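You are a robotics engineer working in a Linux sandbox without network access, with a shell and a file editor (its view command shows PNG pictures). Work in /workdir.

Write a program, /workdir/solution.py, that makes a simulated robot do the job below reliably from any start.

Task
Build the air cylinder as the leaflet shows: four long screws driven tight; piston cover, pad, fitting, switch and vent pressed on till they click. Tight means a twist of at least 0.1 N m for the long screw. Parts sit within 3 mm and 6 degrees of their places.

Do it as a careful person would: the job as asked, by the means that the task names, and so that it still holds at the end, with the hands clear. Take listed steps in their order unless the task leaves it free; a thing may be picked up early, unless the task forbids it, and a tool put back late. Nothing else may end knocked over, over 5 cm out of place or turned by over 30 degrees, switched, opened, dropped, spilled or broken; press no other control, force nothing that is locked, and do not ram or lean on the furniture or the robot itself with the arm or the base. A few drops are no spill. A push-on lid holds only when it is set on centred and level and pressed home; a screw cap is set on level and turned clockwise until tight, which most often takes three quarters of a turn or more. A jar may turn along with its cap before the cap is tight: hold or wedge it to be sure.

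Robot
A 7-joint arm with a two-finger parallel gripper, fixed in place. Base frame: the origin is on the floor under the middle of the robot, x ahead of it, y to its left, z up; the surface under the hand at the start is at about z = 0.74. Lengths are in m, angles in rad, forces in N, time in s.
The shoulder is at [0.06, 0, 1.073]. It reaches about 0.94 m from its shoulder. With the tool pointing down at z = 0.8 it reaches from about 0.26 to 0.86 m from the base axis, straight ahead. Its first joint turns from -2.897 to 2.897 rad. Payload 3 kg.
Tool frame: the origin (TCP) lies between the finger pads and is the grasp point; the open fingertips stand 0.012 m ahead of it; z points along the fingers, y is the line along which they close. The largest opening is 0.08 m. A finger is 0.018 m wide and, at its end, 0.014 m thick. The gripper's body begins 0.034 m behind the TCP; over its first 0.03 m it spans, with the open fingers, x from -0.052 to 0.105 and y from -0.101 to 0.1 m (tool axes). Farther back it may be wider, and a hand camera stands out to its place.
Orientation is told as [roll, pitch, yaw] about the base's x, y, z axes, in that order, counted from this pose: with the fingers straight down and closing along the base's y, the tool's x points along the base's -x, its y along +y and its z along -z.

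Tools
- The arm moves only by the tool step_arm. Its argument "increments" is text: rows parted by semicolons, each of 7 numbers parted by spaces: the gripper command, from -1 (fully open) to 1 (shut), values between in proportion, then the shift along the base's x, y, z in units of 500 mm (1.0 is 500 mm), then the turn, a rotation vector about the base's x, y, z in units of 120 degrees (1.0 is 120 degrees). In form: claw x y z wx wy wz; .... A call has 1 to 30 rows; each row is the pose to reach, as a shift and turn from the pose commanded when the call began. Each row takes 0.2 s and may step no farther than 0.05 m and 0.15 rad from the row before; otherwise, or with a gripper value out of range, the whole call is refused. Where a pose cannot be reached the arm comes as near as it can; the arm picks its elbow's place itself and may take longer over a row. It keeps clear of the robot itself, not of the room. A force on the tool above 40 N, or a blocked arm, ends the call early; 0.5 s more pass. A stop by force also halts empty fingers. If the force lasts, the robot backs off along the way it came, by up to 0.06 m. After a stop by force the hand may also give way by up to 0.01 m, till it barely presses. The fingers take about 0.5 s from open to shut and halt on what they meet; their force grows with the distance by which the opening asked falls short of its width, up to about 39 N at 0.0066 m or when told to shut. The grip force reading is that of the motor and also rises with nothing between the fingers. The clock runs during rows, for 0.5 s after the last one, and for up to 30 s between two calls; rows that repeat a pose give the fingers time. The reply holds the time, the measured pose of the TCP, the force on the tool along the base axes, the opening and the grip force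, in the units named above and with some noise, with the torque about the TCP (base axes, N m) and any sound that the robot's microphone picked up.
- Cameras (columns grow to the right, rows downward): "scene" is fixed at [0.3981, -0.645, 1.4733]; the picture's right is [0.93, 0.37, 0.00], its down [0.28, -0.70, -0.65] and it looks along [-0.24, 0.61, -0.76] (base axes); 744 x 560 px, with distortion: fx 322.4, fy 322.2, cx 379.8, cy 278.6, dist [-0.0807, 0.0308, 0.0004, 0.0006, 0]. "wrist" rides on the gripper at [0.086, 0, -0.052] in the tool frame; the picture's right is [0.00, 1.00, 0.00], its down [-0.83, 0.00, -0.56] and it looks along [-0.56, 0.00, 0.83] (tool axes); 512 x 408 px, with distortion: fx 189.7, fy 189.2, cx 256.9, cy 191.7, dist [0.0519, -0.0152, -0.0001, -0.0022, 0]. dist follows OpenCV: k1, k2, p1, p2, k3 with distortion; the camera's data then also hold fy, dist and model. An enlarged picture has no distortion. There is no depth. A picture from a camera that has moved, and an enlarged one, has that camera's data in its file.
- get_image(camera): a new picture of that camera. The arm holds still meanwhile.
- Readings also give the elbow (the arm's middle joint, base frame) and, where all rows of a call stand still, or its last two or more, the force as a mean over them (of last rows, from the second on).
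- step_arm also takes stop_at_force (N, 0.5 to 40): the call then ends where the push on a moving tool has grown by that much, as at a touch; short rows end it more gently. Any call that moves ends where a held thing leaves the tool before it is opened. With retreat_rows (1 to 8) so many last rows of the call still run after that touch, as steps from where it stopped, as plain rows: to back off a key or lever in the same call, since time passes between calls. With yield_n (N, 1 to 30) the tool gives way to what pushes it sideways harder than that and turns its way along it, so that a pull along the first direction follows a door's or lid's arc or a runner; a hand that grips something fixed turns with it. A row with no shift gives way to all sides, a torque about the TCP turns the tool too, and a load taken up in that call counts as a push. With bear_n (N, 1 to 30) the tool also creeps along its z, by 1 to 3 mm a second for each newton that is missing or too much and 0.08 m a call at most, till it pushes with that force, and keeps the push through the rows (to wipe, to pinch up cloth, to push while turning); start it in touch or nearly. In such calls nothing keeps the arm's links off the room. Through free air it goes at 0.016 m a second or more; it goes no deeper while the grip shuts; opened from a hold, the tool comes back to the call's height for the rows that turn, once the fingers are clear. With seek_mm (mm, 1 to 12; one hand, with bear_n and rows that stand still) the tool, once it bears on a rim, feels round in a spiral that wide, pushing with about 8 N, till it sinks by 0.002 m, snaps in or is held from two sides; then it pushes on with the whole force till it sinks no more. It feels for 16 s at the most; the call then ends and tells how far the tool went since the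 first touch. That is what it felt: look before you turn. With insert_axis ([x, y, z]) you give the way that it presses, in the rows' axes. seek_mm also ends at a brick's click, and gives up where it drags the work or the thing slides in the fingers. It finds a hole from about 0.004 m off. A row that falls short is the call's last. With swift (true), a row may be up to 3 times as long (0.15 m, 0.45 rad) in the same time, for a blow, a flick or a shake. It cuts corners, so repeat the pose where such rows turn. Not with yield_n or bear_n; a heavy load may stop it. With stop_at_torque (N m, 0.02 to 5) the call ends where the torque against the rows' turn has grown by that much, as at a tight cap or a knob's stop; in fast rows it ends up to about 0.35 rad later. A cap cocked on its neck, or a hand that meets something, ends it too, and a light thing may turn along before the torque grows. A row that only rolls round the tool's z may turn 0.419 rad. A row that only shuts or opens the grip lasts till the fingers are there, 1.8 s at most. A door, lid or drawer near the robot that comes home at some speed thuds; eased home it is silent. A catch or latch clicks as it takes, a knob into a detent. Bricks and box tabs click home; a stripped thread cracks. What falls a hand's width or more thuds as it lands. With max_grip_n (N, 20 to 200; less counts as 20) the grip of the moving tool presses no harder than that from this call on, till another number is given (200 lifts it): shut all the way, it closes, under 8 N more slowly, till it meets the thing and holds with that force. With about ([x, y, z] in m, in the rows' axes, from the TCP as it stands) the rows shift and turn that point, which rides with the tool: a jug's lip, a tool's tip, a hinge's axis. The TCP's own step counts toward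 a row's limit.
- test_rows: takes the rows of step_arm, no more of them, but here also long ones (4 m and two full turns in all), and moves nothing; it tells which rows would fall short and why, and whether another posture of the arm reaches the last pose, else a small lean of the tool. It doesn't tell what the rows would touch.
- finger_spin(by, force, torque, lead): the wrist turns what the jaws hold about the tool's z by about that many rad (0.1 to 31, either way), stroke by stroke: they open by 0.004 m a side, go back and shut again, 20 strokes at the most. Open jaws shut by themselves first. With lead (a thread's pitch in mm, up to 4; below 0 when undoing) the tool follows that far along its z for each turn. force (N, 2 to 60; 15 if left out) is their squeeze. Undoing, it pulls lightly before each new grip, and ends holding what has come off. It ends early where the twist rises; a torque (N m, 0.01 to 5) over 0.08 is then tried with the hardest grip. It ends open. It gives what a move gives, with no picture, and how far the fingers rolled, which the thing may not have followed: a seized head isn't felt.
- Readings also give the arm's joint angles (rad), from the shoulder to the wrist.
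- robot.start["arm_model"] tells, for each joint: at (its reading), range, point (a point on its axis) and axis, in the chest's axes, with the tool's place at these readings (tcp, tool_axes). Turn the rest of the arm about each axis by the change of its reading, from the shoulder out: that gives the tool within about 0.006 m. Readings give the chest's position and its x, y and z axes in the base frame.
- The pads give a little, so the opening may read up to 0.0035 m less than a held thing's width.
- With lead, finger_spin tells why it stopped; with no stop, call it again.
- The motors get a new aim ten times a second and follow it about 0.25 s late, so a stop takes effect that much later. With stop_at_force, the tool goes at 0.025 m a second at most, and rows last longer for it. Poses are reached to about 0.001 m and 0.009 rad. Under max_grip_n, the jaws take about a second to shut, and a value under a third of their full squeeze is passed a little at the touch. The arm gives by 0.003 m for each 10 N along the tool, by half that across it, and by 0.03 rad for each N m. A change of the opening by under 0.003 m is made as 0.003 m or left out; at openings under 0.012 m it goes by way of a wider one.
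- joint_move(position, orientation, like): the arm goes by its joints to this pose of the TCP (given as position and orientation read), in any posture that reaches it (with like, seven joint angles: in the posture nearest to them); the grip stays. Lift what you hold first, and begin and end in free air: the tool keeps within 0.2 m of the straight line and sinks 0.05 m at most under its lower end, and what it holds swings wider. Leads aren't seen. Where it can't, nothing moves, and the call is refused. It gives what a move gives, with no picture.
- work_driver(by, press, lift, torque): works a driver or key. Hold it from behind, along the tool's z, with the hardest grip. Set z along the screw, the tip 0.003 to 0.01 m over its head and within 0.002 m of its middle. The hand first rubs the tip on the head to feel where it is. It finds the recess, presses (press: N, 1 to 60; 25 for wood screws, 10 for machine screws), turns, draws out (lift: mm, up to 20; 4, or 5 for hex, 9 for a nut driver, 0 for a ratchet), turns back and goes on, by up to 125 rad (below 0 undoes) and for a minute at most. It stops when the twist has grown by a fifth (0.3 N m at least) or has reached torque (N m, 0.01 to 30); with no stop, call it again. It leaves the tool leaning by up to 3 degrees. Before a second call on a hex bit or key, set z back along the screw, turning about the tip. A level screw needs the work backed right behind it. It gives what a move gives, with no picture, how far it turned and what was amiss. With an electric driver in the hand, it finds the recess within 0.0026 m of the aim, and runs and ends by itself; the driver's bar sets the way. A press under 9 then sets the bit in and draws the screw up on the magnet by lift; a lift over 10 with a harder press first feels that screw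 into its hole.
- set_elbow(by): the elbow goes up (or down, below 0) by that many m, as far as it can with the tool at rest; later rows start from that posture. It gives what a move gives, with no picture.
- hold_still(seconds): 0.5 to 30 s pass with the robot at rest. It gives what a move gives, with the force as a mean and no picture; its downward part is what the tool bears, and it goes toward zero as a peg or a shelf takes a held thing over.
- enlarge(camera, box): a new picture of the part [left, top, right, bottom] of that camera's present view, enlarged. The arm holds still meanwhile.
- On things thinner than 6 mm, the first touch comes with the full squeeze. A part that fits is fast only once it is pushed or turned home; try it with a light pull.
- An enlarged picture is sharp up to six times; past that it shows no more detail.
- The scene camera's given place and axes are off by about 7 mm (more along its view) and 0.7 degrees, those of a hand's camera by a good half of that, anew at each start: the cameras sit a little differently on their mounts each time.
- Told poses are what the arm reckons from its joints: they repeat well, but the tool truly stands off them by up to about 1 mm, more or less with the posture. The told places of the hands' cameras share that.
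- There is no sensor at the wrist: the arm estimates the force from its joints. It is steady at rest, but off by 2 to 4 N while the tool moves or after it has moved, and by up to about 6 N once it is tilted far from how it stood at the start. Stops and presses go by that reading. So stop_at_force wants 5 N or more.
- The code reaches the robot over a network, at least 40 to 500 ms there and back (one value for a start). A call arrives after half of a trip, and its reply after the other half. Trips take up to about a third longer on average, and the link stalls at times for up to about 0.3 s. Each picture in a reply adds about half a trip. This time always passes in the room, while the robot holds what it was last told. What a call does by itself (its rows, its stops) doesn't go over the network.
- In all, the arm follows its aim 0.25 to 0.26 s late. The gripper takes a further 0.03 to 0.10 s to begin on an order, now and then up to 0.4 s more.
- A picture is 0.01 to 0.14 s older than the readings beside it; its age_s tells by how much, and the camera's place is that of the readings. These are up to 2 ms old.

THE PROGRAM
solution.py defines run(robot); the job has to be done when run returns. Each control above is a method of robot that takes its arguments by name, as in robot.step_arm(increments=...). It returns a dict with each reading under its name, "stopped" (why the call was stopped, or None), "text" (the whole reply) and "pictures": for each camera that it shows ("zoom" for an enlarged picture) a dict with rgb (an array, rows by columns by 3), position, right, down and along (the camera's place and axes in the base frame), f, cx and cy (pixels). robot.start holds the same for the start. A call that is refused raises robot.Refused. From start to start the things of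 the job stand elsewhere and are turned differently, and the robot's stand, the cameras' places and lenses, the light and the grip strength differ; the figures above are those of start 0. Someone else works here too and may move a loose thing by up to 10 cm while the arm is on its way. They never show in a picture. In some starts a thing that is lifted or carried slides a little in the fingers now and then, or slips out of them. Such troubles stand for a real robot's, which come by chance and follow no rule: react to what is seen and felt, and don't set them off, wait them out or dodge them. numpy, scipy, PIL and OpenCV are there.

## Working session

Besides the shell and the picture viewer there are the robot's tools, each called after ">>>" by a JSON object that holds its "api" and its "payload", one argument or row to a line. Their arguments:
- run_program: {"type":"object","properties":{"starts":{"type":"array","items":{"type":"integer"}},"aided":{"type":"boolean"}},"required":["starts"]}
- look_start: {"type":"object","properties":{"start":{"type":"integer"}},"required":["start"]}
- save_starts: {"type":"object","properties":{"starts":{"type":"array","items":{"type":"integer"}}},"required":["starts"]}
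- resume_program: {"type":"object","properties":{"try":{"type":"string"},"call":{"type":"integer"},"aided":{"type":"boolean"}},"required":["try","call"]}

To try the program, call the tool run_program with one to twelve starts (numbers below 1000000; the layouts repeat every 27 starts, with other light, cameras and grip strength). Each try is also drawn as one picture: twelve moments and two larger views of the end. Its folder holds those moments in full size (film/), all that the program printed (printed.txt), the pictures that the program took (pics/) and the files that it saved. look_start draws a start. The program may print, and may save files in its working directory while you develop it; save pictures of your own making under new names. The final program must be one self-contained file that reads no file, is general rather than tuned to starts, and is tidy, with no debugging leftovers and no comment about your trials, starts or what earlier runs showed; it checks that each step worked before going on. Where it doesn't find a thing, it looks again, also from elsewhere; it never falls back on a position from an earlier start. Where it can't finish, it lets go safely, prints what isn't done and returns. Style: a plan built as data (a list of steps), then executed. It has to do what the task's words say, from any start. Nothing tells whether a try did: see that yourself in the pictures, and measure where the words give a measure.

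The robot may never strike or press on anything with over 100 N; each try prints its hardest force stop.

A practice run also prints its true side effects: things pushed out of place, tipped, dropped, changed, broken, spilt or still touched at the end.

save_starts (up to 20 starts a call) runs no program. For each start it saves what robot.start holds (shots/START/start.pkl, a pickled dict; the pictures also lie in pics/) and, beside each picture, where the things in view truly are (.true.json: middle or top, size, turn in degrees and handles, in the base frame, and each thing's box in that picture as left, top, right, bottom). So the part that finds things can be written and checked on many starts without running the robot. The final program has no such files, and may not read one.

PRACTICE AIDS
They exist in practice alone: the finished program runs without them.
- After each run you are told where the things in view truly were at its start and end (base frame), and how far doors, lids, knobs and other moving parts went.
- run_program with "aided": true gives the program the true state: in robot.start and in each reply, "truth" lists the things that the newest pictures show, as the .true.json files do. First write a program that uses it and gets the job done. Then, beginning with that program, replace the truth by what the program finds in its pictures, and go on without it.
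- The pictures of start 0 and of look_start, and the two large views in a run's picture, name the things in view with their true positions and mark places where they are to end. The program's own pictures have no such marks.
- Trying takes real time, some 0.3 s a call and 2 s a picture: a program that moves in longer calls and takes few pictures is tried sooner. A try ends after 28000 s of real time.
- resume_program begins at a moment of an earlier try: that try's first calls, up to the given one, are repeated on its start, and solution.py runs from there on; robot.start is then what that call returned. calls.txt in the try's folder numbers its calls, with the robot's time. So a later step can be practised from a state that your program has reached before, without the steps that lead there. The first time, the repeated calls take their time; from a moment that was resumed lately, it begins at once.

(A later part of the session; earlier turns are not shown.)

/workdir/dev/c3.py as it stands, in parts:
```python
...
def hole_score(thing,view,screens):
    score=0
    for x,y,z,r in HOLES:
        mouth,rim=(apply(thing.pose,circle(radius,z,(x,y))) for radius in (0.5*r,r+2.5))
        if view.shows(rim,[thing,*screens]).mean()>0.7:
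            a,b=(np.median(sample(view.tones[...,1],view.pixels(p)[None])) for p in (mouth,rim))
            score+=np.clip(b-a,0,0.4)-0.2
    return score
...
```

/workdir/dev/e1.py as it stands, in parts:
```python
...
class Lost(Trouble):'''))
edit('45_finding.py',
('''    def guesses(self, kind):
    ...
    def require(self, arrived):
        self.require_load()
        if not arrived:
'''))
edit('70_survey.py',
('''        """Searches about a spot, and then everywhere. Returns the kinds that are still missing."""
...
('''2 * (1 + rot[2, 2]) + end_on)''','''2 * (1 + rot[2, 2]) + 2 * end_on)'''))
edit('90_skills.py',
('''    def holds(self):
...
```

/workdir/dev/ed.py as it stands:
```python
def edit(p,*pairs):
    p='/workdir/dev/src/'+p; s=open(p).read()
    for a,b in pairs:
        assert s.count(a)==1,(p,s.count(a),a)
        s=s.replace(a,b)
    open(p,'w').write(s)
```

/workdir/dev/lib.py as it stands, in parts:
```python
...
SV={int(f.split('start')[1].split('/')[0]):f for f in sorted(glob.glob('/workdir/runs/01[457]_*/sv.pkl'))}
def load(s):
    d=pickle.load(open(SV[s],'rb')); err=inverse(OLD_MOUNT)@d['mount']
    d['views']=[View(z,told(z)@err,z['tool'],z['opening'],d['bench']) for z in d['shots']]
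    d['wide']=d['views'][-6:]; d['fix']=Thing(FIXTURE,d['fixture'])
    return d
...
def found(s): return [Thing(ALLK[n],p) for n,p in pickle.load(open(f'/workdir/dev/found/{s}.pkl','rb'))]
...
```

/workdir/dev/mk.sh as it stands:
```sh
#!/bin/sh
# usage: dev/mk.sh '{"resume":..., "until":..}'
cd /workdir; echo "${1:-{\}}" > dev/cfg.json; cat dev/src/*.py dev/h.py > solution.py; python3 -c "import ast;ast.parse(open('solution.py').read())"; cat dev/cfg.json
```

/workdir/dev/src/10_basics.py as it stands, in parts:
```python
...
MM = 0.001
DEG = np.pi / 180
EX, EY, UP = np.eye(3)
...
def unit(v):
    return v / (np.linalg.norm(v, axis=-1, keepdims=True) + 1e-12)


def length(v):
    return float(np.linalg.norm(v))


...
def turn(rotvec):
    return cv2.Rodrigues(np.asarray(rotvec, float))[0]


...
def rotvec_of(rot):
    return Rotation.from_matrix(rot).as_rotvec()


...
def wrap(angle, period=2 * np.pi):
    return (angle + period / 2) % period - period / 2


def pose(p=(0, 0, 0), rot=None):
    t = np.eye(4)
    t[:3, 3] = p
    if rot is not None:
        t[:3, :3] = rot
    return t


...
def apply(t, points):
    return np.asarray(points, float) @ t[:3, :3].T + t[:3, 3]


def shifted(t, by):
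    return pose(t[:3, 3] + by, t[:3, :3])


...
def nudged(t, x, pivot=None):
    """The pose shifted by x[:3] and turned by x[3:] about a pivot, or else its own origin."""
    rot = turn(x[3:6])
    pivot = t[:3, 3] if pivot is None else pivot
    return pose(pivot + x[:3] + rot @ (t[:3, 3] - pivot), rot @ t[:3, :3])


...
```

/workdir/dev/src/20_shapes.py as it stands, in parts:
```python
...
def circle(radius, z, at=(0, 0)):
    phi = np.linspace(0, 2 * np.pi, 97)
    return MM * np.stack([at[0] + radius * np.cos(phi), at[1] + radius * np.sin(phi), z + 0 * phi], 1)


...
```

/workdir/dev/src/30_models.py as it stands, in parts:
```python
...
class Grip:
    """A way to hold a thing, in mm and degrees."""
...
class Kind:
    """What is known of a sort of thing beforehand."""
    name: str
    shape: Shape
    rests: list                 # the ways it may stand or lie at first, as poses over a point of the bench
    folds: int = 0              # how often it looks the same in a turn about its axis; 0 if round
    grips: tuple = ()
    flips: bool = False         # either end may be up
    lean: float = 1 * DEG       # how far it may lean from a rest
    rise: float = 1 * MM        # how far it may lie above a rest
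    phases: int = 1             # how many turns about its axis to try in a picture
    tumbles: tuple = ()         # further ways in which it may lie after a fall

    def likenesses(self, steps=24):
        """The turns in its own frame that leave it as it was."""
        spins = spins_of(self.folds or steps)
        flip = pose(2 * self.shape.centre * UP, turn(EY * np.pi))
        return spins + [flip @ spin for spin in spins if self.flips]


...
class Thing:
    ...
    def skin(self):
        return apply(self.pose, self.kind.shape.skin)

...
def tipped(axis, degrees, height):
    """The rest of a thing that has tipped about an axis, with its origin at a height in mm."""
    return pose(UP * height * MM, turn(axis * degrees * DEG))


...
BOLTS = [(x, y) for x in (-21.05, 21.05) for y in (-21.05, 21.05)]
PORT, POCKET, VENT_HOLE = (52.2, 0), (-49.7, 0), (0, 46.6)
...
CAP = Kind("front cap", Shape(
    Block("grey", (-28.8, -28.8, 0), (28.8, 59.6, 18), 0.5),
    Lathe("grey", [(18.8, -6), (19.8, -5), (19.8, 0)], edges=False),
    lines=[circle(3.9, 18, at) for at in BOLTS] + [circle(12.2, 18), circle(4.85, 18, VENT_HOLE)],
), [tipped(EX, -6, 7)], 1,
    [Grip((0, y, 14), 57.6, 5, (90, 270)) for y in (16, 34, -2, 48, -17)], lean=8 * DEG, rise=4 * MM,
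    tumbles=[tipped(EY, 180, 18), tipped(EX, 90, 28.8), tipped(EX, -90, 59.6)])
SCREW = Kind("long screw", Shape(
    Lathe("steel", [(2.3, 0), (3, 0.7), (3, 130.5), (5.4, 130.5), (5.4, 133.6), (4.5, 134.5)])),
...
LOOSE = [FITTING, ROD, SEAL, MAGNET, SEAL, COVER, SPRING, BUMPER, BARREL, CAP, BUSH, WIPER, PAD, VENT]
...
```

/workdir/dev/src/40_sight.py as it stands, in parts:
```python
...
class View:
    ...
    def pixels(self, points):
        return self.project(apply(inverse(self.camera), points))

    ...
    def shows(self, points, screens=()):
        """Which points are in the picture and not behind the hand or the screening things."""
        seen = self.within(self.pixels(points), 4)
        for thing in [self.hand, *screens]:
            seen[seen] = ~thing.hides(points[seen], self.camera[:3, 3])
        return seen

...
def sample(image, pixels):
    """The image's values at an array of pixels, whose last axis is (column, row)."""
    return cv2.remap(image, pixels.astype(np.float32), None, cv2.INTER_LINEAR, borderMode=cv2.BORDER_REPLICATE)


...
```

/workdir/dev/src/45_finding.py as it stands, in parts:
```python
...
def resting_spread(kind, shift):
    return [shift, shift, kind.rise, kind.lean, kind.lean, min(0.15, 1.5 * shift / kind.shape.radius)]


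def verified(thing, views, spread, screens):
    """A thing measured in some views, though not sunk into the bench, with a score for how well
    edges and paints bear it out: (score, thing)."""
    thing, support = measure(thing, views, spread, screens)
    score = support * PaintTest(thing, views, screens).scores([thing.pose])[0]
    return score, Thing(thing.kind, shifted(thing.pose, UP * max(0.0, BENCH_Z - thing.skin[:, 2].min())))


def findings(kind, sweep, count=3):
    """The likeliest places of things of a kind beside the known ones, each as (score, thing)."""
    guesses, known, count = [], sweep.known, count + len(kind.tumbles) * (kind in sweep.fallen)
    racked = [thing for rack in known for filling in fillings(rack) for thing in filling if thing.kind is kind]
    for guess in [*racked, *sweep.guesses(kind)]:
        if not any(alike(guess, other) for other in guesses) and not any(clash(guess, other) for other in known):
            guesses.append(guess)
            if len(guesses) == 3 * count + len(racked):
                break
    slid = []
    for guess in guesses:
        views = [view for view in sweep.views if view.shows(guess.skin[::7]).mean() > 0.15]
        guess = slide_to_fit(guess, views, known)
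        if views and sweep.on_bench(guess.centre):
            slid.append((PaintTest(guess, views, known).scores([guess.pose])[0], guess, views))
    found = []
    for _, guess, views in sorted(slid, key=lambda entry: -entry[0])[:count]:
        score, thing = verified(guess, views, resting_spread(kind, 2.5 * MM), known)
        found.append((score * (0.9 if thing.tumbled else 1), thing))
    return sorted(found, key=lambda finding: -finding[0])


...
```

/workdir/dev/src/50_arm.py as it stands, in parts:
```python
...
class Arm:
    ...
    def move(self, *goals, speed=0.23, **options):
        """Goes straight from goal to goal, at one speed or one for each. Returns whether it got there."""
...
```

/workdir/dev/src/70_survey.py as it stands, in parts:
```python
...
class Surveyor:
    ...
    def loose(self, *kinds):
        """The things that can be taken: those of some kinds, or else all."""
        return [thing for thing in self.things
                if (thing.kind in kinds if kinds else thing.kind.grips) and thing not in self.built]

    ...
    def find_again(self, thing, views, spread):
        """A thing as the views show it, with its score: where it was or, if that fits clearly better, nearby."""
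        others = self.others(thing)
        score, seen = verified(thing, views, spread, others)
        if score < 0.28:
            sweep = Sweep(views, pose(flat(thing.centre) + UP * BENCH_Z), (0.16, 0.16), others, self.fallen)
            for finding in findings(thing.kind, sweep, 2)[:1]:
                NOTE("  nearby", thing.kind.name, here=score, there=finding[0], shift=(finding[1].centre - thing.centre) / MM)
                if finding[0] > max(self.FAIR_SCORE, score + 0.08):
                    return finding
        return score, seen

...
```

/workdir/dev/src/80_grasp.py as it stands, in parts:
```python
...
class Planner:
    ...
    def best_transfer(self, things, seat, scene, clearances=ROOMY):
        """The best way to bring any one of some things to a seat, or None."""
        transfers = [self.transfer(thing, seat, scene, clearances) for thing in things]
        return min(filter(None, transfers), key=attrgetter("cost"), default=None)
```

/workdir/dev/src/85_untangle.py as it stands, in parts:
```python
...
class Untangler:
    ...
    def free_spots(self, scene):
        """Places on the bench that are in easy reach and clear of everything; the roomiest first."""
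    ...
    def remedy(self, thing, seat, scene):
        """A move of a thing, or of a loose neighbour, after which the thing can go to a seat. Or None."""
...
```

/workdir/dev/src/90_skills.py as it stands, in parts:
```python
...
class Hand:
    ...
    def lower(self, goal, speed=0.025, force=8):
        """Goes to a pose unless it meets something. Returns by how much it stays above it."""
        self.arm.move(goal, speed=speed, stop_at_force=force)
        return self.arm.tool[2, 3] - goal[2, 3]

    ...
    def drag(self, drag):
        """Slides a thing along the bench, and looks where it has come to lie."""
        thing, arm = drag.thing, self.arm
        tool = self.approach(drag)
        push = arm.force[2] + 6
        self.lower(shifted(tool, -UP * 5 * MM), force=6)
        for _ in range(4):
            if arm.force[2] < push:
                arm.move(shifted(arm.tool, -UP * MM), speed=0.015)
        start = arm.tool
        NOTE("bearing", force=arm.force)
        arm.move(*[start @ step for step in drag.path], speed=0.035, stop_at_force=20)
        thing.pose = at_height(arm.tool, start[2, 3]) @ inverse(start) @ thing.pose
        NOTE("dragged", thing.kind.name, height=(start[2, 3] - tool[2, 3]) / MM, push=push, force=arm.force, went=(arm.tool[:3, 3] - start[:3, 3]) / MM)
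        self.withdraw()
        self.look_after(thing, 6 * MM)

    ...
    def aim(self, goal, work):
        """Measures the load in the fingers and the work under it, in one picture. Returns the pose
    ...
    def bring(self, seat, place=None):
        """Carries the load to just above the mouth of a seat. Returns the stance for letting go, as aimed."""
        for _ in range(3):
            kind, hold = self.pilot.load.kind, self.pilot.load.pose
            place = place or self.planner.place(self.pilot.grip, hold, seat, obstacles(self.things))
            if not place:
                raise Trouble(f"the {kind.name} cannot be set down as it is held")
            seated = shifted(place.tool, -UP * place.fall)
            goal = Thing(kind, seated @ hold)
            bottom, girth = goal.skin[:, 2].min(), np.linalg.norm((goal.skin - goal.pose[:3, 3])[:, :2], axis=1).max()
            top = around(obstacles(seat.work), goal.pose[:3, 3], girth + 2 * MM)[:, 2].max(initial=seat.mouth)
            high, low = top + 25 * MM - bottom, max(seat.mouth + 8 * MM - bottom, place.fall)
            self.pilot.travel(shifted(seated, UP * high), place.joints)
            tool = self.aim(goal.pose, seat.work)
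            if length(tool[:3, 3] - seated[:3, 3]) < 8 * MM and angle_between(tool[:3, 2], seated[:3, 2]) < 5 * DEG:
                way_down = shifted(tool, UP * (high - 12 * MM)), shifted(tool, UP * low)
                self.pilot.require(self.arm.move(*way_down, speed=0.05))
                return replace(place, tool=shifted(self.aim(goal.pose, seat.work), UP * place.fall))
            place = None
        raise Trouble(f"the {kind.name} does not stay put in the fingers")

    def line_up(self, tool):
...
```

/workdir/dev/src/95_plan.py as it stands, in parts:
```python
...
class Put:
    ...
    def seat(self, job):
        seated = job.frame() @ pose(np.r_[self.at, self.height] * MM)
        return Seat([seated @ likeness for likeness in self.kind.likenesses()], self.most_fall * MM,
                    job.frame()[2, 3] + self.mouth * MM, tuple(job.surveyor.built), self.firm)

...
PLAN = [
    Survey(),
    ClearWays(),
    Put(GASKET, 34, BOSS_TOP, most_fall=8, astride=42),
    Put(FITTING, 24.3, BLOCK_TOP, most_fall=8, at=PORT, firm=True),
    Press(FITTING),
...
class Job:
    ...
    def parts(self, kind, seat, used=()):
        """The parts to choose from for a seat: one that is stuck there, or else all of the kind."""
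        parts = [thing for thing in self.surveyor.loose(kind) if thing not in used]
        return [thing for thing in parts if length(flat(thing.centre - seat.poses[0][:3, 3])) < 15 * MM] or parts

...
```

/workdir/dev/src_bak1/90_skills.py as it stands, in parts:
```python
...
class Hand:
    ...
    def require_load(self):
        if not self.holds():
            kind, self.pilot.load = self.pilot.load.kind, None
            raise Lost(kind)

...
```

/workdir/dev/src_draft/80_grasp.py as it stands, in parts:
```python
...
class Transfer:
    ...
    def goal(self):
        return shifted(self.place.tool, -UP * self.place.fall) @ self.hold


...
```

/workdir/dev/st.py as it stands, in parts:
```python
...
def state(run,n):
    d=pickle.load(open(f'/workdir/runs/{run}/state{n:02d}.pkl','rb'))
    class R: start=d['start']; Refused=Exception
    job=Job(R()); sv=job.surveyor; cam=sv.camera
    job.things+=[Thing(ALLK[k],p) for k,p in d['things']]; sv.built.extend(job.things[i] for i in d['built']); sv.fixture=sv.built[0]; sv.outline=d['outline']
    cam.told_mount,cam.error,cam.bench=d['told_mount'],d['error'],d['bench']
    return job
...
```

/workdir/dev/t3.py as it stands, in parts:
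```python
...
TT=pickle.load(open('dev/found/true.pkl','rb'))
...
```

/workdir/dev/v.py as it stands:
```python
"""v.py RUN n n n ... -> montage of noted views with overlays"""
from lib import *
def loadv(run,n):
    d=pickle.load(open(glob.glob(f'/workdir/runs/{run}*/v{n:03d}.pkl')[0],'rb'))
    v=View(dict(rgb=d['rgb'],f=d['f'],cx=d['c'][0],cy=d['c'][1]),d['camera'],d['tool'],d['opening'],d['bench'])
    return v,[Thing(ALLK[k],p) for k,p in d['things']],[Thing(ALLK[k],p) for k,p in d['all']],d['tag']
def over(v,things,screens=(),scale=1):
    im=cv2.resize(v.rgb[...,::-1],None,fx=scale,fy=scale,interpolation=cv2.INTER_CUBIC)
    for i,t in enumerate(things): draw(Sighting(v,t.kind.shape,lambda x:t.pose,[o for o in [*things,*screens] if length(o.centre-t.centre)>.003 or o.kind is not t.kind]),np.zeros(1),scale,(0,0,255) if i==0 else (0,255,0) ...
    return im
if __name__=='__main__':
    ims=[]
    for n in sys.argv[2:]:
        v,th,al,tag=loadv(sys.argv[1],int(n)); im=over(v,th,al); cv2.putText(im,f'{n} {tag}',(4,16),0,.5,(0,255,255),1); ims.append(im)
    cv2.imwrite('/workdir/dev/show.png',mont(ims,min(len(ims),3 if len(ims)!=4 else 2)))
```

```bash
cd /workdir; export OMP_NUM_THREADS=1 OPENBLAS_NUM_THREADS=1; python3 - <<'E'
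import sys; sys.path.insert(0,'dev'); from ed import edit
edit('30_models.py',
('''    tumbles: tuple = ()         # further ways in which it may lie after a fall
''','''    tumbles: tuple = ()         # further ways in which it may lie after a fall
    holes: tuple = ()           # (x, y, z, radius) in mm; they tell which way round a block lies
'''),
('''    lines=[circle(3.9, 18, at) for at in BOLTS] + [circle(12.2, 18), circle(4.85, 18, VENT_HOLE)],
), [tipped(EX, -6, 7)], 1,
    [Grip((0, y, 14), 57.6, 5, (90, 270)) for y in (16, 34, -2, 48, -17)], lean=8 * DEG, rise=4 * MM,
    tumbles=[tipped(EY, 180, 18), tipped(EX, 90, 28.8), tipped(EX, -90, 59.6)])
''','''    lines=[circle(3.9, z, at) for at in BOLTS for z in (0, 18)]
    + [circle(12.2, 18), circle(12.2, -6), circle(18.8, -6), circle(4.85, 18, VENT_HOLE)],
), [tipped(EX, -6, 7)], 1,
    [Grip((0, y, 9), 57.6, 8, (90, 270)) for y in (16, 30, 2, 42, -10)]
    + [Grip((0, y, 14), 57.6, 5, (90, 270)) for y in (16, 34, -2, 48, -17)], lean=8 * DEG, rise=4 * MM,
    tumbles=[tipped(EY, 180, 18), tipped(EX, 90, 28.8), tipped(EX, -90, 59.6)],
    holes=[(*at, z, 3) for at in BOLTS for z in (0, 18)] + [(0, 0, 18, 11), (0, 0, -6, 11), (*VENT_HOLE, 18, 4)])
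'''))
edit('45_finding.py',
('''def findings(kind, sweep, count=3):''','''def hole_score(thing, views, screens):
    """How much the views speak for a thing's pose, by how dark they show the holes that face them."""
    score = 0.0
    for view, (x, y, z, radius) in product(views, thing.kind.holes):
        rings = [apply(thing.pose, circle(r, z, (x, y))) for r in (radius / 2, radius + 2.5)]
        sight = view.camera[:3, 3] - rings[0][0]
        if (abs(unit(sight) @ thing.pose[:3, 2]) > 0.6 and radius * MM * view.f > 3 * length(sight)
                and view.shows(np.vstack(rings), [thing, *screens]).mean() > 0.8):
            mouth, face = (np.median(sample(view.tones[..., 1], view.pixels(points)[None])) for points in rings)
            score += np.clip(face - mouth, 0, 0.4) - 0.2
    return score


def recognised(thing, views, spread, screens):
    """A loose thing verified, and turned over or round if that suits its holes better: (score, thing)."""
    score, thing = verified(thing, views, spread, screens)
    middle, least = thing.kind.shape.solids[0].centre, max(hole_score(thing, views, screens), 0) + 0.1
    twins = [Thing(thing.kind, thing.pose @ nudged(pose(), np.r_[0, 0, 0, np.pi * axis], middle)) for axis in np.eye(3)]
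    twin = max(twins, key=lambda twin: hole_score(twin, views, screens))
    return verified(twin, views, spread, screens) if hole_score(twin, views, screens) > least else (score, thing)


def findings(kind, sweep, count=3):'''),
('''        score, thing = verified(guess, views, resting_spread(kind, 2.5 * MM), known)''','''        score, thing = recognised(guess, views, resting_spread(kind, 2.5 * MM), known)'''))
edit('70_survey.py',
('''        score, seen = verified(thing, views, spread, others)
        if score < 0.28:''','''        score, seen = recognised(thing, views, spread, others)
        if score < 0.28:'''))
edit('90_skills.py',
('''        self.lower(shifted(tool, -UP * 5 * MM), force=6)''','''        self.lower(shifted(tool, UP * 4 * MM), force=6)
        self.lower(shifted(tool, -UP * 5 * MM), speed=0.01, force=6)'''),
('''                way_down = shifted(tool, UP * (high - 12 * MM)), shifted(tool, UP * low)
                self.pilot.require(self.arm.move(*way_down, speed=0.05))
                return replace(place, tool=shifted(self.aim(goal.pose, seat.work), UP * place.fall))
            place = None
''','''                way_down = shifted(tool, UP * (high - 12 * MM)), shifted(tool, UP * low)
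                if self.arm.move(*way_down, speed=0.025, stop_at_force=12):
                    return replace(place, tool=shifted(self.aim(goal.pose, seat.work), UP * place.fall))
                self.pilot.require_load()
            place = None
'''))
E
cat dev/t3.py; cat > dev/c4.py <<'E'
from v import *
from multiprocessing import Pool
mid=CAP.shape.solids[0].centre
TW=[pose()]+[nudged(pose(),np.r_[0,0,0,ax*np.pi],mid) for ax in (UP,EY,EX)]
def work(s):
    d=load(s); TT=pickle.load(open('/workdir/dev/found/true.pkl','rb'))
    cap=[Thing(CAP,p) for n,p in TT[s] if n=='front cap'][0]; known=[t for t in found(s) if t.kind not in LOOSE]
    views=[v for v in d['wide'] if v.shows(cap.skin[::7]).mean()>.15]; out=[]
    for tw in TW:
        t0=Thing(CAP,cap.pose@tw); sc,t=recognised(t0,views,resting_spread(CAP,2.5*MM),known)
        out.append('%.2f %.2f %d/%d'%(hole_score(t0,views,known),sc,wrap(t.yaw-cap.yaw)/DEG,round(t.pose[2,2])))
    return f'{s} '+' | '.join(out)
if __name__=='__main__':
    cv2.setNumThreads(1)
    with Pool(2) as p:
        for o in p.imap(work,sorted(SV)): print(o,flush=True)
E
cd dev; python3 c4.py
```

```text
"""offline first-round identification on the overviews of all stored surveys"""
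from st import *
from multiprocessing import Pool
TT=pickle.load(open('dev/found/true.pkl','rb'))
def work(a):
    t0=time.time(); log=[]
    import lib
    lib.NOTE=lambda *a,**k: log.append((a[1],k['score']))
    if isinstance(a,int):
        d=load(a); wide=d['wide']; fix=d['fix']; ref=[t for t in found(a) if t.kind not in LOOSE]+[Thing(ALLK[n],p) for n,p in TT[a] if ALLK[n] in LOOSE]
    else:
        job=state(a,1); Z=zooms(a); fix=job.surveyor.fixture; ref=job.things
        L=[l.split()[0] for l in open(f'runs/{a}/calls.txt') if 'enlarge' in l and float(l.split()[1])<float(open(f'runs/{a}/log.txt').readline().split()[0])+.3]
        wide=[zoom(a,n,job) for n in Z[:len(L)][-6:]]
    mid,reach=fix.pose@pose([0,.05,0]),(.72,.36); things=[fix]
    for t in identify(list(FURNITURE),wide,mid,reach,things,set(),.32): things+=[t]+contents(t,wide)
    things+=identify(LOOSE,wide,mid,reach,things,set(),.32)
    bad=[(t.kind.name,np.round(t.centre/MM).tolist()) for t in things if not any(r.kind is t.kind and length(r.centre-t.centre)<.008 for r in ref)]
    miss=list(FURNITURE)+LOOSE
    for t in things:
        if t.kind in miss: miss.remove(t.kind)
    sp=list(Sweep(wide,mid,reach,things).spots(miss,3+len(miss))) if miss else []
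    ms=[(k.name,[[i for i,s in enumerate(sp) if length(flat(s-r.centre))<.1] for r in ref if r.kind is k]) for k in miss]
    return f'{a} {time.time()-t0:.0f}s bad={bad} missing={ms} nspots={len(sp)} low={[(n,round(float(s),2)) for n,s in log if s<.36 or n=="rod"]}'
if __name__=='__main__':
    cv2.setNumThreads(1)
    A=[int(a) if a.isdigit() else a for a in sys.argv[1:]] or ['033_start149']+sorted(SV)+sorted(os.path.basename(f) for f in glob.glob('runs/033_*'))
    with Pool(2) as p:
        for o in p.imap(work,A): print(o,flush=True)
0 0.80 0.43 0/1 | -0.80 0.36 -179/-1 | 0.80 0.36 -179/-1 | -0.80 0.43 0/1
1 0.80 0.44 0/1 | -0.80 0.36 -179/-1 | 0.80 0.36 -179/-1 | -0.80 0.44 0/1
2 0.60 0.46 0/1 | -0.60 0.39 179/-1 | 0.60 0.40 179/-1 | -0.60 0.46 0/1
3 0.60 0.46 0/1 | -0.59 0.37 179/-1 | 0.60 0.37 -179/-1 | -0.59 0.46 0/1
4 0.80 0.42 0/1 | -0.80 0.36 -179/-1 | 0.80 0.37 -179/-1 | -0.80 0.42 0/1
5 1.00 0.44 0/1 | -0.80 0.44 0/1 | 0.80 0.44 0/1 | -0.80 0.44 0/1
6 0.80 0.46 0/1 | -0.80 0.39 -179/-1 | 0.80 0.40 -179/-1 | -0.79 0.46 0/1
7 0.80 0.44 0/1 | -0.80 0.44 0/1 | 0.80 0.36 179/-1 | -0.80 0.44 0/1
8 0.80 0.40 0/1 | -0.80 0.34 -179/-1 | 0.80 0.34 -179/-1 | -0.80 0.40 0/1
9 0.80 0.43 0/1 | -0.80 0.38 179/-1 | 0.80 0.38 179/-1 | -0.80 0.43 0/1
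10 0.80 0.40 0/1 | -0.80 0.34 -179/-1 | 0.80 0.34 -179/-1 | -0.79 0.40 0/1
11 0.80 0.43 0/1 | -0.77 0.38 179/-1 | 0.80 0.38 179/-1 | -0.79 0.43 0/1
12 1.00 0.57 0/1 | -1.00 0.46 179/-1 | 1.00 0.46 179/-1 | -1.00 0.57 0/1
13 0.80 0.39 0/1 | -0.79 0.33 -179/-1 | 0.80 0.33 -179/-1 | -0.80 0.38 0/1
14 0.80 0.50 0/1 | -0.80 0.50 0/1 | 0.80 0.42 179/-1 | -0.80 0.50 0/1
17 0.80 0.53 0/1 | -1.00 0.44 -179/-1 | 0.80 0.44 -179/-1 | -0.80 0.53 0/1
20 0.80 0.41 0/1 | -0.80 0.33 -179/-1 | 0.80 0.33 -179/-1 | -0.80 0.41 0/1
22 0.80 0.41 0/1 | -0.80 0.37 179/-1 | 0.80 0.37 -179/-1 | -0.79 0.41 0/1
24 0.80 0.47 0/1 | -0.80 0.41 -179/-1 | 0.80 0.42 -179/-1 | -0.80 0.47 0/1
26 0.80 0.48 0/1 | -1.00 0.40 -179/-1 | 0.80 0.40 -179/-1 | -0.80 0.48 0/1
```

```bash
cd /workdir; export OMP_NUM_THREADS=1 OPENBLAS_NUM_THREADS=1; python3 - <<'E'
import sys; sys.path.insert(0,'dev'); from ed import edit
edit('45_finding.py',
('''    middle, least = thing.kind.shape.solids[0].centre, max(hole_score(thing, views, screens), 0) + 0.1
    twins = [Thing(thing.kind, thing.pose @ nudged(pose(), np.r_[0, 0, 0, np.pi * axis], middle)) for axis in np.eye(3)]
    twin = max(twins, key=lambda twin: hole_score(twin, views, screens))
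    return verified(twin, views, spread, screens) if hole_score(twin, views, screens) > least else (score, thing)
''','''    middle, best, most = thing.kind.shape.solids[0].centre, None, max(hole_score(thing, views, screens), 0)
    for axis in UP, EX, EY:
        twin = Thing(thing.kind, thing.pose @ nudged(pose(), np.r_[0, 0, 0, np.pi * axis], middle))
        darkness = hole_score(twin, views, screens)
        if darkness > most + 0.12:
            best, most = twin, darkness
    return verified(best, views, spread, screens) if best else (score, thing)
'''))
E
cd dev; python3 c4.py; cat > c5.py <<'E'
from v import *
mid=CAP.shape.solids[0].centre
TW=[pose()]+[nudged(pose(),np.r_[0,0,0,ax*np.pi],mid) for ax in (UP,EY,EX)]
for f in sorted(glob.glob('/workdir/runs/03[0-4]*/v*.pkl')):
    d=pickle.load(open(f,'rb'))
    if not d['things'] or d['things'][0][0]!='front cap' or 'confirm' not in d['tag']: continue
    run=f.split('/')[-2]; n=int(f[-7:-4]); v,th,al,tag=loadv(run,n)
    if '034_start157' in run and n>57 or '185' in run and n>50: continue
    scr=[t for t in al if t.kind is not CAP]; out=[]
    for tw in TW:
        sc,t=recognised(Thing(CAP,th[0].pose@tw),[v],resting_spread(CAP,1.5*MM),scr)
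        out.append(int(np.argmin([length(rotvec_of((th[0].pose@w)[:3,:3].T@t.pose[:3,:3])) for w in TW])))
    if out!=[0,0,0,0]: print(run,n,out)
E
python3 c5.py
```

```text
0 0.80 0.43 0/1 | -0.80 0.43 0/1 | 0.80 0.36 -179/-1 | -0.80 0.36 -179/-1
1 0.80 0.44 0/1 | -0.80 0.44 0/1 | 0.80 0.36 -179/-1 | -0.80 0.36 -179/-1
2 0.60 0.46 0/1 | -0.60 0.46 0/1 | 0.60 0.40 179/-1 | -0.60 0.40 179/-1
3 0.60 0.46 0/1 | -0.59 0.46 0/1 | 0.60 0.37 -179/-1 | -0.59 0.37 179/-1
4 0.80 0.42 0/1 | -0.80 0.42 0/1 | 0.80 0.37 -179/-1 | -0.80 0.37 -179/-1
5 1.00 0.44 0/1 | -0.80 0.44 0/1 | 0.80 0.44 0/1 | -0.80 0.44 0/1
6 0.80 0.46 0/1 | -0.80 0.46 0/1 | 0.80 0.40 -179/-1 | -0.79 0.40 -179/-1
7 0.80 0.44 0/1 | -0.80 0.44 0/1 | 0.80 0.36 179/-1 | -0.80 0.37 179/-1
8 0.80 0.40 0/1 | -0.80 0.40 0/1 | 0.80 0.34 -179/-1 | -0.80 0.34 -179/-1
9 0.80 0.43 0/1 | -0.80 0.43 0/1 | 0.80 0.38 179/-1 | -0.80 0.38 179/-1
10 0.80 0.40 0/1 | -0.80 0.40 0/1 | 0.80 0.34 -179/-1 | -0.79 0.34 -179/-1
11 0.80 0.43 0/1 | -0.77 0.43 0/1 | 0.80 0.38 179/-1 | -0.79 0.38 179/-1
12 1.00 0.57 0/1 | -1.00 0.57 0/1 | 1.00 0.46 179/-1 | -1.00 0.46 179/-1
13 0.80 0.39 0/1 | -0.79 0.38 0/1 | 0.80 0.33 -179/-1 | -0.80 0.33 -179/-1
14 0.80 0.50 0/1 | -0.80 0.50 0/1 | 0.80 0.42 179/-1 | -0.80 0.42 179/-1
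17 0.80 0.53 0/1 | -1.00 0.53 0/1 | 0.80 0.44 -179/-1 | -0.80 0.44 -179/-1
20 0.80 0.41 0/1 | -0.80 0.41 0/1 | 0.80 0.33 -179/-1 | -0.80 0.33 -179/-1
22 0.80 0.41 0/1 | -0.80 0.40 0/1 | 0.80 0.37 -179/-1 | -0.79 0.37 179/-1
24 0.80 0.47 0/1 | -0.80 0.47 0/1 | 0.80 0.42 -179/-1 | -0.80 0.42 -179/-1
26 0.80 0.48 0/1 | -1.00 0.48 0/1 | 0.80 0.40 -179/-1 | -0.80 0.39 -179/-1
030_start30 79 [0, 1, 2, 3]
032_start31 24 [0, 0, 2, 2]
032_start97 1 [0, 1, 0, 0]
032_start97 7 [0, 0, 2, 2]
033_start139 49 [0, 2, 0, 0]
033_start151 1 [0, 1, 0, 0]
033_start151 49 [0, 1, 2, 3]
033_start156 47 [0, 1, 2, 3]
033_start157 2 [0, 1, 0, 0]
034_start139 49 [0, 2, 0, 0]
034_start157 46 [0, 1, 1, 1]
034_start157 56 [0, 1, 2, 3]
034_start157 57 [0, 0, 2, 2]
034_start168 46 [0, 2, 0, 0]
034_start175 49 [0, 1, 2, 3]
034_start185 48 [1, 1, 1, 1]
034_start185 50 [0, 1, 2, 3]
```

```bash
cd /workdir; export OMP_NUM_THREADS=1 OPENBLAS_NUM_THREADS=1; python3 - <<'E'
import sys; sys.path.insert(0,'dev'); from ed import edit
edit('45_finding.py',
('''    score, thing = verified(thing, views, spread, screens)
    middle, best, most = thing.kind.shape.solids[0].centre, None, max(hole_score(thing, views, screens), 0)
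    for axis in UP, EX, EY:
        twin = Thing(thing.kind, thing.pose @ nudged(pose(), np.r_[0, 0, 0, np.pi * axis], middle))
        darkness = hole_score(twin, views, screens)
        if darkness > most + 0.12:
            best, most = twin, darkness
    return verified(best, views, spread, screens) if best else (score, thing)
''','''    best = verified(thing, views, spread, screens)
    middle, most = thing.kind.shape.solids[0].centre, max(hole_score(best[1], views, screens), 0)
    for axis in (UP, EX, EY) if thing.kind.holes else ():
        twin = Thing(thing.kind, thing.pose @ nudged(pose(), np.r_[0, 0, 0, np.pi * axis], middle))
        finding = verified(twin, views, spread, screens)
        darkness = hole_score(finding[1], views, screens)
        if darkness > most + 0.12:
            best, most = finding, darkness
    return best
'''))
E
cd dev; python3 c4.py | awk '{print $1,$4,$8,$12,$16}' | tr '\n' ';'; echo; python3 c5.py
```

```text
0 0/1 0/1 -179/-1 -179/-1;1 0/1 0/1 -179/-1 -179/-1;2 0/1 0/1 179/-1 179/-1;3 0/1 0/1 -179/-1 -179/-1;4 0/1 0/1 -179/-1 -179/-1;5 0/1 0/1 0/1 0/1;6 0/1 0/1 -179/-1 -179/-1;7 0/1 0/1 179/-1 179/-1;8 0/1 0/1 -179/-1 -179/-1;9 0/1 0/1 179/-1 179/-1;10 0/1 0/1 -179/-1 -179/-1;11 0/1 0/1 179/-1 179/-1;12 0/1 0/1 179/-1 179/-1;13 0/1 0/1 -179/-1 -179/-1;14 0/1 0/1 179/-1 179/-1;17 0/1 0/1 -179/-1 -179/-1;20 0/1 0/1 -179/-1 -179/-1;22 0/1 0/1 -179/-1 -179/-1;24 0/1 0/1 -179/-1 -179/-1;26 0/1 0/1 -179/-1 -179/-1;
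030_start30 79 [0, 1, 2, 3]
032_start31 24 [0, 0, 2, 2]
032_start97 7 [0, 0, 2, 2]
033_start151 49 [0, 1, 2, 3]
033_start156 47 [0, 1, 2, 3]
034_start157 46 [1, 1, 1, 1]
034_start157 56 [0, 1, 2, 3]
034_start157 57 [0, 0, 2, 2]
034_start175 49 [0, 1, 2, 3]
034_start185 48 [1, 1, 1, 1]
034_start185 50 [0, 1, 2, 3]
```

```bash
cd /workdir; export OMP_NUM_THREADS=1 OPENBLAS_NUM_THREADS=1; cat > dev/c6.py <<'E'
from st import *
from multiprocessing import Pool
tilt=lambda T:round(np.arctan2(T[2,0],-T[2,2])/DEG)
def work(run):
    try: job=state(run,16)
    except Exception: return run+' no state'
    step=PLAN[16]; seat=step.seat(job); out=[]; t0=time.time()
    d=lambda x:'%s t%d/%d c%.1f/%.1f f%.1f'%(x.grasp.grip.point,tilt(x.pick.tool),tilt(x.place.tool),x.pick.cost,x.place.cost,x.place.fall/MM)
    x=job.planner.best_transfer(job.parts(CAP,seat),seat,job.things); out.append(d(x) if x else 'NONE'); out.append('%.0fs'%(time.time()-t0))
    if '-f' in sys.argv:
        cap=job.surveyor.loose(CAP)[0]; spot=next(job.untangler.free_spots(job.things)); cap.pose=pose(spot,turn(UP*1.0))@CAP.tumbles[0]
        for _ in range(3):
            x=job.planner.best_transfer([cap],seat,job.things)
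            if x: out.append('final '+d(x)); break
            w=job.untangler.remedy(cap,seat,job.things)
            if not w: out.append('NO REMEDY'); break
            if isinstance(w,Drag): out.append('drag'); break
            out.append('aside %s '%w.thing.kind.name+d(w)); w.thing.pose=shifted(w.place.tool,-UP*w.place.fall)@w.grasp.hold
        out.append('%.0fs'%(time.time()-t0))
    return run+' '+'; '.join(out)
if __name__=='__main__':
    cv2.setNumThreads(1)
    with Pool(2) as p:
        for o in p.imap(work,sorted(os.path.basename(f) for f in glob.glob('/workdir/runs/03[34]*'))[::(3 if '-f' in sys.argv else 1)]): print(o,flush=True)
E
cd dev; python3 c6.py; python3 c6.py -f
```

```text
033_start137 (0, 42, 9) t30/30 c1.7/0.0 f0.0; 1s
033_start139 (0, 30, 9) t17/10 c1.7/0.6 f0.0; 1s
033_start142 (0, 48, 14) t2/0 c3.1/0.0 f0.0; 0s
033_start145 (0, 42, 9) t-5/-5 c1.0/0.7 f1.2; 0s
033_start147 (0, 42, 9) t-5/-5 c2.6/0.7 f1.2; 1s
033_start149 no state
033_start150 (0, 42, 9) t20/20 c1.5/0.1 f2.1; 0s
033_start151 (0, -17, 14) t-30/-30 c5.3/0.8 f0.0; 0s
033_start153 no state
033_start154 (0, 30, 9) t10/10 c0.4/0.6 f0.0; 0s
033_start156 (0, -2, 14) t-29/-25 c3.2/0.8 f1.6; 1s
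033_start157 no state
034_start139 (0, 30, 9) t17/10 c1.7/0.6 f0.0; 1s
034_start149 (0, 16, 14) t19/10 c2.6/0.6 f0.0; 0s
034_start153 (0, -10, 9) t43/40 c3.9/2.6 f0.0; 0s
034_start157 (0, 42, 9) t-17/-10 c2.9/0.7 f2.0; 0s
034_start163 (0, 42, 9) t0/0 c0.9/0.6 f0.0; 0s
034_start168 (0, -10, 9) t-26/-30 c1.9/0.8 f1.2; 1s
034_start170 (0, 42, 9) t25/25 c1.7/0.0 f0.0; 1s
034_start173 (0, 42, 9) t37/30 c2.3/0.0 f0.0; 0s
034_start175 (0, -10, 9) t35/35 c2.6/1.7 f0.5; 1s
034_start185 (0, 30, 9) t25/25 c1.2/0.1 f1.5; 0s
034_start186 (0, 16, 9) t30/30 c0.3/0.6 f0.0; 0s
034_start187 (0, 42, 9) t-16/-10 c2.0/1.5 f0.0; 1s
033_start137 (0, 42, 9) t30/30 c1.7/0.0 f0.0; 1s; aside front cap (0, 16, 9) t-15/75 c0.2/0.3 f3.0; final (0, 2, 9) t40/-50 c1.4/1.6 f1.3; 30s
033_start145 (0, 42, 9) t-5/-5 c1.0/0.7 f1.2; 0s; aside front cap (0, 16, 9) t-15/75 c1.1/0.3 f1.8; final (0, 16, 9) t40/-50 c1.0/1.7 f0.0; 14s
033_start150 (0, 42, 9) t20/20 c1.5/0.1 f2.1; 0s; aside front cap (0, 30, 9) t40/-50 c0.9/0.2 f0.0; final (0, 16, 9) t40/-50 c1.1/2.5 f0.0; 12s
033_start154 (0, 30, 9) t10/10 c0.4/0.6 f0.0; 0s; aside front cap (0, 16, 9) t-15/75 c0.3/0.4 f3.0; final (0, 2, 9) t40/-50 c1.3/1.2 f1.3; 20s
034_start139 (0, 30, 9) t17/10 c1.7/0.6 f0.0; 1s; aside front cap (0, 30, 9) t40/-50 c1.1/0.2 f0.0; final (0, 30, 9) t35/-55 c0.9/1.0 f0.4; 14s
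034_start157 (0, 42, 9) t-17/-10 c2.9/0.7 f2.0; 1s; aside front cap (0, 30, 9) t40/-50 c0.9/0.2 f0.0; final (0, 30, 9) t40/-50 c1.8/1.7 f0.9; 13s
034_start170 (0, 42, 9) t25/25 c1.7/0.0 f0.0; 1s; aside front cap (0, 16, 9) t-15/75 c0.2/0.4 f3.0; final (0, 2, 9) t40/-50 c1.3/1.9 f1.0; 36s
034_start185 (0, 30, 9) t25/25 c1.2/0.1 f1.5; 0s; aside front cap (0, 16, 9) t-15/75 c2.1/0.4 f1.8; final (0, 30, 9) t35/-55 c0.9/0.8 f0.4; 15s
```

```bash
cd /workdir; dev/mk.sh '{"resume":"/workdir/runs/034_start157/state16.pkl","until":18}'
```

```text
{"resume":"/workdir/runs/034_start157/state16.pkl","until":18}
```

>>> {"api": "resume_program", "payload": {
  "try": "034_start157",
  "call": 263
}}

```text
start 157: the program ran to its end; ended at 474 s after 41 calls; force stops 0; side effects: none; picture: runs/035_start157/film.png
truly, at the start (base frame, m): piston rod middle [0.472, 0.421, 0.753], turned 52.0 degrees; piston seal middle [0.522, 0.072, 0.744], turned -66.0 degrees; magnet ring middle [0.638, 0.408, 0.744], turned 121.0 degrees; piston seal middle [0.144, 0.534, 0.744], turned 127.0 degrees; return spring middle [0.242, 0.518, 0.76], turned -37.0 degrees; bumper ring middle [0.515, 0.164, 0.744], turned 20.0 degrees; barrel gasket middle [0.445, 0.218, 0.758], turned -32.0 degrees; cylinder barrel middle [0.701, 0.33, 0.79], turned 115.0 degrees; front cap middle [0.585, 0.118, 0.753], turned 123.0 degrees; rod bush middle [0.725, 0.171, 0.751], turned -159.0 degrees; wiper ring middle [0.647, -0.03, 0.744], turned 56.0 degrees; piston cover middle [0.396, 0.643, 0.744], turned -66.0 degrees; stopper pad middle [0.932, -0.115, 0.751], turned -152.0 degrees; air fitting middle [0.164, 0.561, 0.748], turned 93.0 degrees; vent filter middle [0.618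, 0.371, 0.748], turned -127.0 degrees; piston switch middle [0.419, 0.379, 0.775], turned -57.0 degrees
truly, at the end (base frame, m): piston rod middle [0.577, 0.251, 0.852], turned -71.0 degrees; barrel gasket middle [0.576, 0.251, 0.776], turned -32.0 degrees; cylinder barrel middle [0.576, 0.251, 0.828], turned 118.0 degrees; front cap middle [0.588, 0.262, 0.884], turned -45.0 degrees; rod bush middle [0.725, 0.171, 0.751], turned -159.0 degrees; wiper ring middle [0.647, -0.03, 0.744], turned 56.0 degrees; stopper pad middle [0.932, -0.115, 0.751], turned -152.0 degrees; air fitting middle [0.613, 0.214, 0.781], turned -92.0 degrees; vent filter middle [0.618, 0.371, 0.748], turned -127.0 degrees; piston switch middle [0.541, 0.286, 0.787], turned 135.0 degrees; long screw middle [0.547, 0.251, 0.839], turned -8.0 degrees; long screw middle [0.766, 0.043, 0.815], turned -33.0 degrees; long screw middle [0.799, 0.021, 0.815], turned -33.0 degrees; long screw middle [0.832, -0.001, 0.815], turned -33.0 degrees; gasket rest middle [0.445, 0.218, 0.748], turned -32.0 degrees; cap rest middle [0.64, 0.081, 0.746], turned -45.0 degrees
While trying to put the front cap in its place: things about the front cap are not where they were.
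real 496 s {'joint_move': [5.0, 14.0], 'enlarge': [11.0, 12.0], 'step_arm': [25.0, 51.0]} cpu 10
```

```bash
cd /workdir; cut -c1-170 runs/035_start157/log.txt | head -30; dev/mk.sh '{"resume":"/workdir/runs/034_start185/state16.pkl","until":17}'
```

```text
   0.0 == STATE 16 call 263 real 407: put the front cap in its place
   0.0 rehearsed front cap cost=[2.85 0.70]
   0.0 plan front cap cost=[2.85 0.70] fall=1.97 tilt=[-16.71 -10.00]
 415.7   confirm long screw score=0.36 shift=[-0.54 0.02 -0.03]
 415.7   confirm long screw score=0.47 shift=[-0.60 0.03 -0.03]
 415.7   confirm bush score=0.51 shift=[-1.36 0.49 -0.00]
 415.7   confirm front cap score=0.42 shift=[0.04 -1.16 -0.05]
 415.7 TROUBLE things about the front cap are not where they were 
 415.7 rehearsed front cap cost=[3.38 0.09]
 415.7 plan front cap cost=[3.38 0.09] fall=1.49 tilt=[31.63 25.00]
 421.5   confirm front cap score=0.44 shift=[1.82 1.24 -0.04]
 423.7   confirm front cap score=0.49 shift=[-0.24 -0.48 -2.70] #1
 428.7 grip front cap short=-0.56 opening=57.70 width=57.60
 436.6   holds fits=[0.54 0.52 0.50 0.48 0.47 0.35]
 436.6 aim support=0.54 moved=[0.52 -0.32 0.41] turned=1.36 shift=[-0.40 -0.18 -0.03] #2
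 441.1   holds fits=[0.58 0.57 0.55 0.55 0.51 0.52]
 441.1 aim support=0.58 moved=[0.52 -0.31 0.49] turned=1.38 shift=[0.36 -0.45 -0.16] #3
 443.7 lowered short=-0.21 fall=1.49 force=[-0.20 -0.70 -1.40]
 446.0 locate front cap score=0.66 off=[0.31 -0.10 1.05] lean=0.21 yaw=0.11 shift=[-0.11 -0.34 -0.41] #4
 446.0 == STATE 17 call 284 real 453: put the long screw in its place
 446.0 rehearsed long screw cost=[0.00 1.18]
 446.0 plan long screw cost=[0.00 1.18] fall=19.10 tilt=[-0.00 0.00]
 449.2   confirm long screw score=0.46 shift=[0.77 -1.59 0.00]
 449.2   confirm long screw score=0.46 shift=[0.74 -1.53 0.01]
 449.2   confirm long screw score=0.52 shift=[0.11 -1.77 0.01]
 449.2   confirm long screw score=0.57 shift=[0.25 -1.81 0.02]
 449.2   confirm pad score=0.51 shift=[0.35 -2.81 0.04]
 449.2   confirm bush score=0.46 shift=[2.07 -1.62 0.01]
 450.7   confirm long screw score=0.35 shift=[-0.20 1.21 0.23] #5
 455.1 grip long screw short=-0.51 opening=3.90 width=6.00
{"resume":"/workdir/runs/034_start185/state16.pkl","until":17}
```

>>> {"api": "resume_program", "payload": {
  "try": "034_start185",
  "call": 260
}}

```text
start 185: the program ran to its end; ended at 1239 s after 256 calls; force stops 1, the hardest at 40 N; side effects: none; picture: runs/036_start185/film.png
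truly, at the start (base frame, m): piston rod middle [0.243, 0.755, 0.818], turned -130.0 degrees; piston seal middle [0.26, 0.49, 0.744], turned -74.0 degrees; magnet ring middle [0.138, 0.576, 0.744], turned -126.0 degrees; piston seal middle [0.427, 0.591, 0.744], turned 167.0 degrees; return spring middle [0.216, 0.597, 0.76], turned 122.0 degrees; bumper ring middle [0.343, 0.724, 0.744], turned -38.0 degrees; barrel gasket middle [0.167, 0.469, 0.758], turned -45.0 degrees; cylinder barrel middle [0.263, 0.382, 0.79], turned 36.0 degrees; front cap middle [0.369, 0.283, 0.752], turned -153.0 degrees; rod bush middle [0.731, 0.094, 0.751], turned 124.0 degrees; wiper ring middle [0.535, 0.341, 0.744], turned -150.0 degrees; piston cover middle [0.102, 0.508, 0.744], turned -149.0 degrees; stopper pad middle [0.527, 0.164, 0.751], turned 76.0 degrees; air fitting middle [0.523, 0.502, 0.748], turned -63.0 degrees; vent filter middle [0.551, 0.457, 0.748], turned -48.0 degrees; piston switch middle [0.294, 0.612, 0.775], turned -45.0 degrees
truly, at the end (base frame, m): piston rod middle [0.4, 0.428, 0.852], turned -162.0 degrees; barrel gasket middle [0.4, 0.428, 0.776], turned -77.0 degrees; cylinder barrel middle [0.4, 0.427, 0.828], turned 10.0 degrees; rod bush middle [0.731, 0.094, 0.751], turned 124.0 degrees; wiper ring middle [0.535, 0.341, 0.744], turned -150.0 degrees; stopper pad middle [0.527, 0.164, 0.751], turned 76.0 degrees; air fitting middle [0.436, 0.391, 0.781], turned -74.0 degrees; vent filter middle [0.551, 0.457, 0.748], turned -48.0 degrees; piston switch middle [0.364, 0.463, 0.787], turned -46.0 degrees; long screw middle [0.588, 0.238, 0.815], turned -44.0 degrees; long screw middle [0.617, 0.21, 0.815], turned -44.0 degrees; long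 screw middle [0.645, 0.182, 0.815], turned -44.0 degrees; long screw middle [0.674, 0.154, 0.815], turned -44.0 degrees; electric cross screwdriver middle [0.71, 0.294, 0.899], turned -19.0 degrees; cross screwdriver middle [0.79, 0.268, 0.841], turned -19.0 degrees; way bar (green end pushed in: it drives in; red: o middle [0.709, 0.289, 0.848], slid to 0.005 (shut -0.005, open 0.005)
truly, parts that move: way bar (green end pushed in: it drives in; red: o slides from -5 (shut) to 5 (open) mm: 5 at the start, 5 to 5 on the way, 5 at the end
While trying to put the front cap in its place: the front cap has gone astray.
EXC ))
                              ~~~~~~~~^^^^^^^^^^^^^^^^^^^^^
  File "solution.py", line 2314, in put
    job.find(self.kind)
    ~~~~~~~~^^^^^^^^^^^
  File "solution.py", line 2494, in find
    raise DeadEnd(f"the {kind.name} is not to be seen")
<run_path>.DeadEnd: the front cap is not to be seen

real 2456 s {'joint_move': [108.0, 1081.0], 'enlarge': [106.0, 155.0], 'step_arm': [42.0, 224.0]} cpu 553
```

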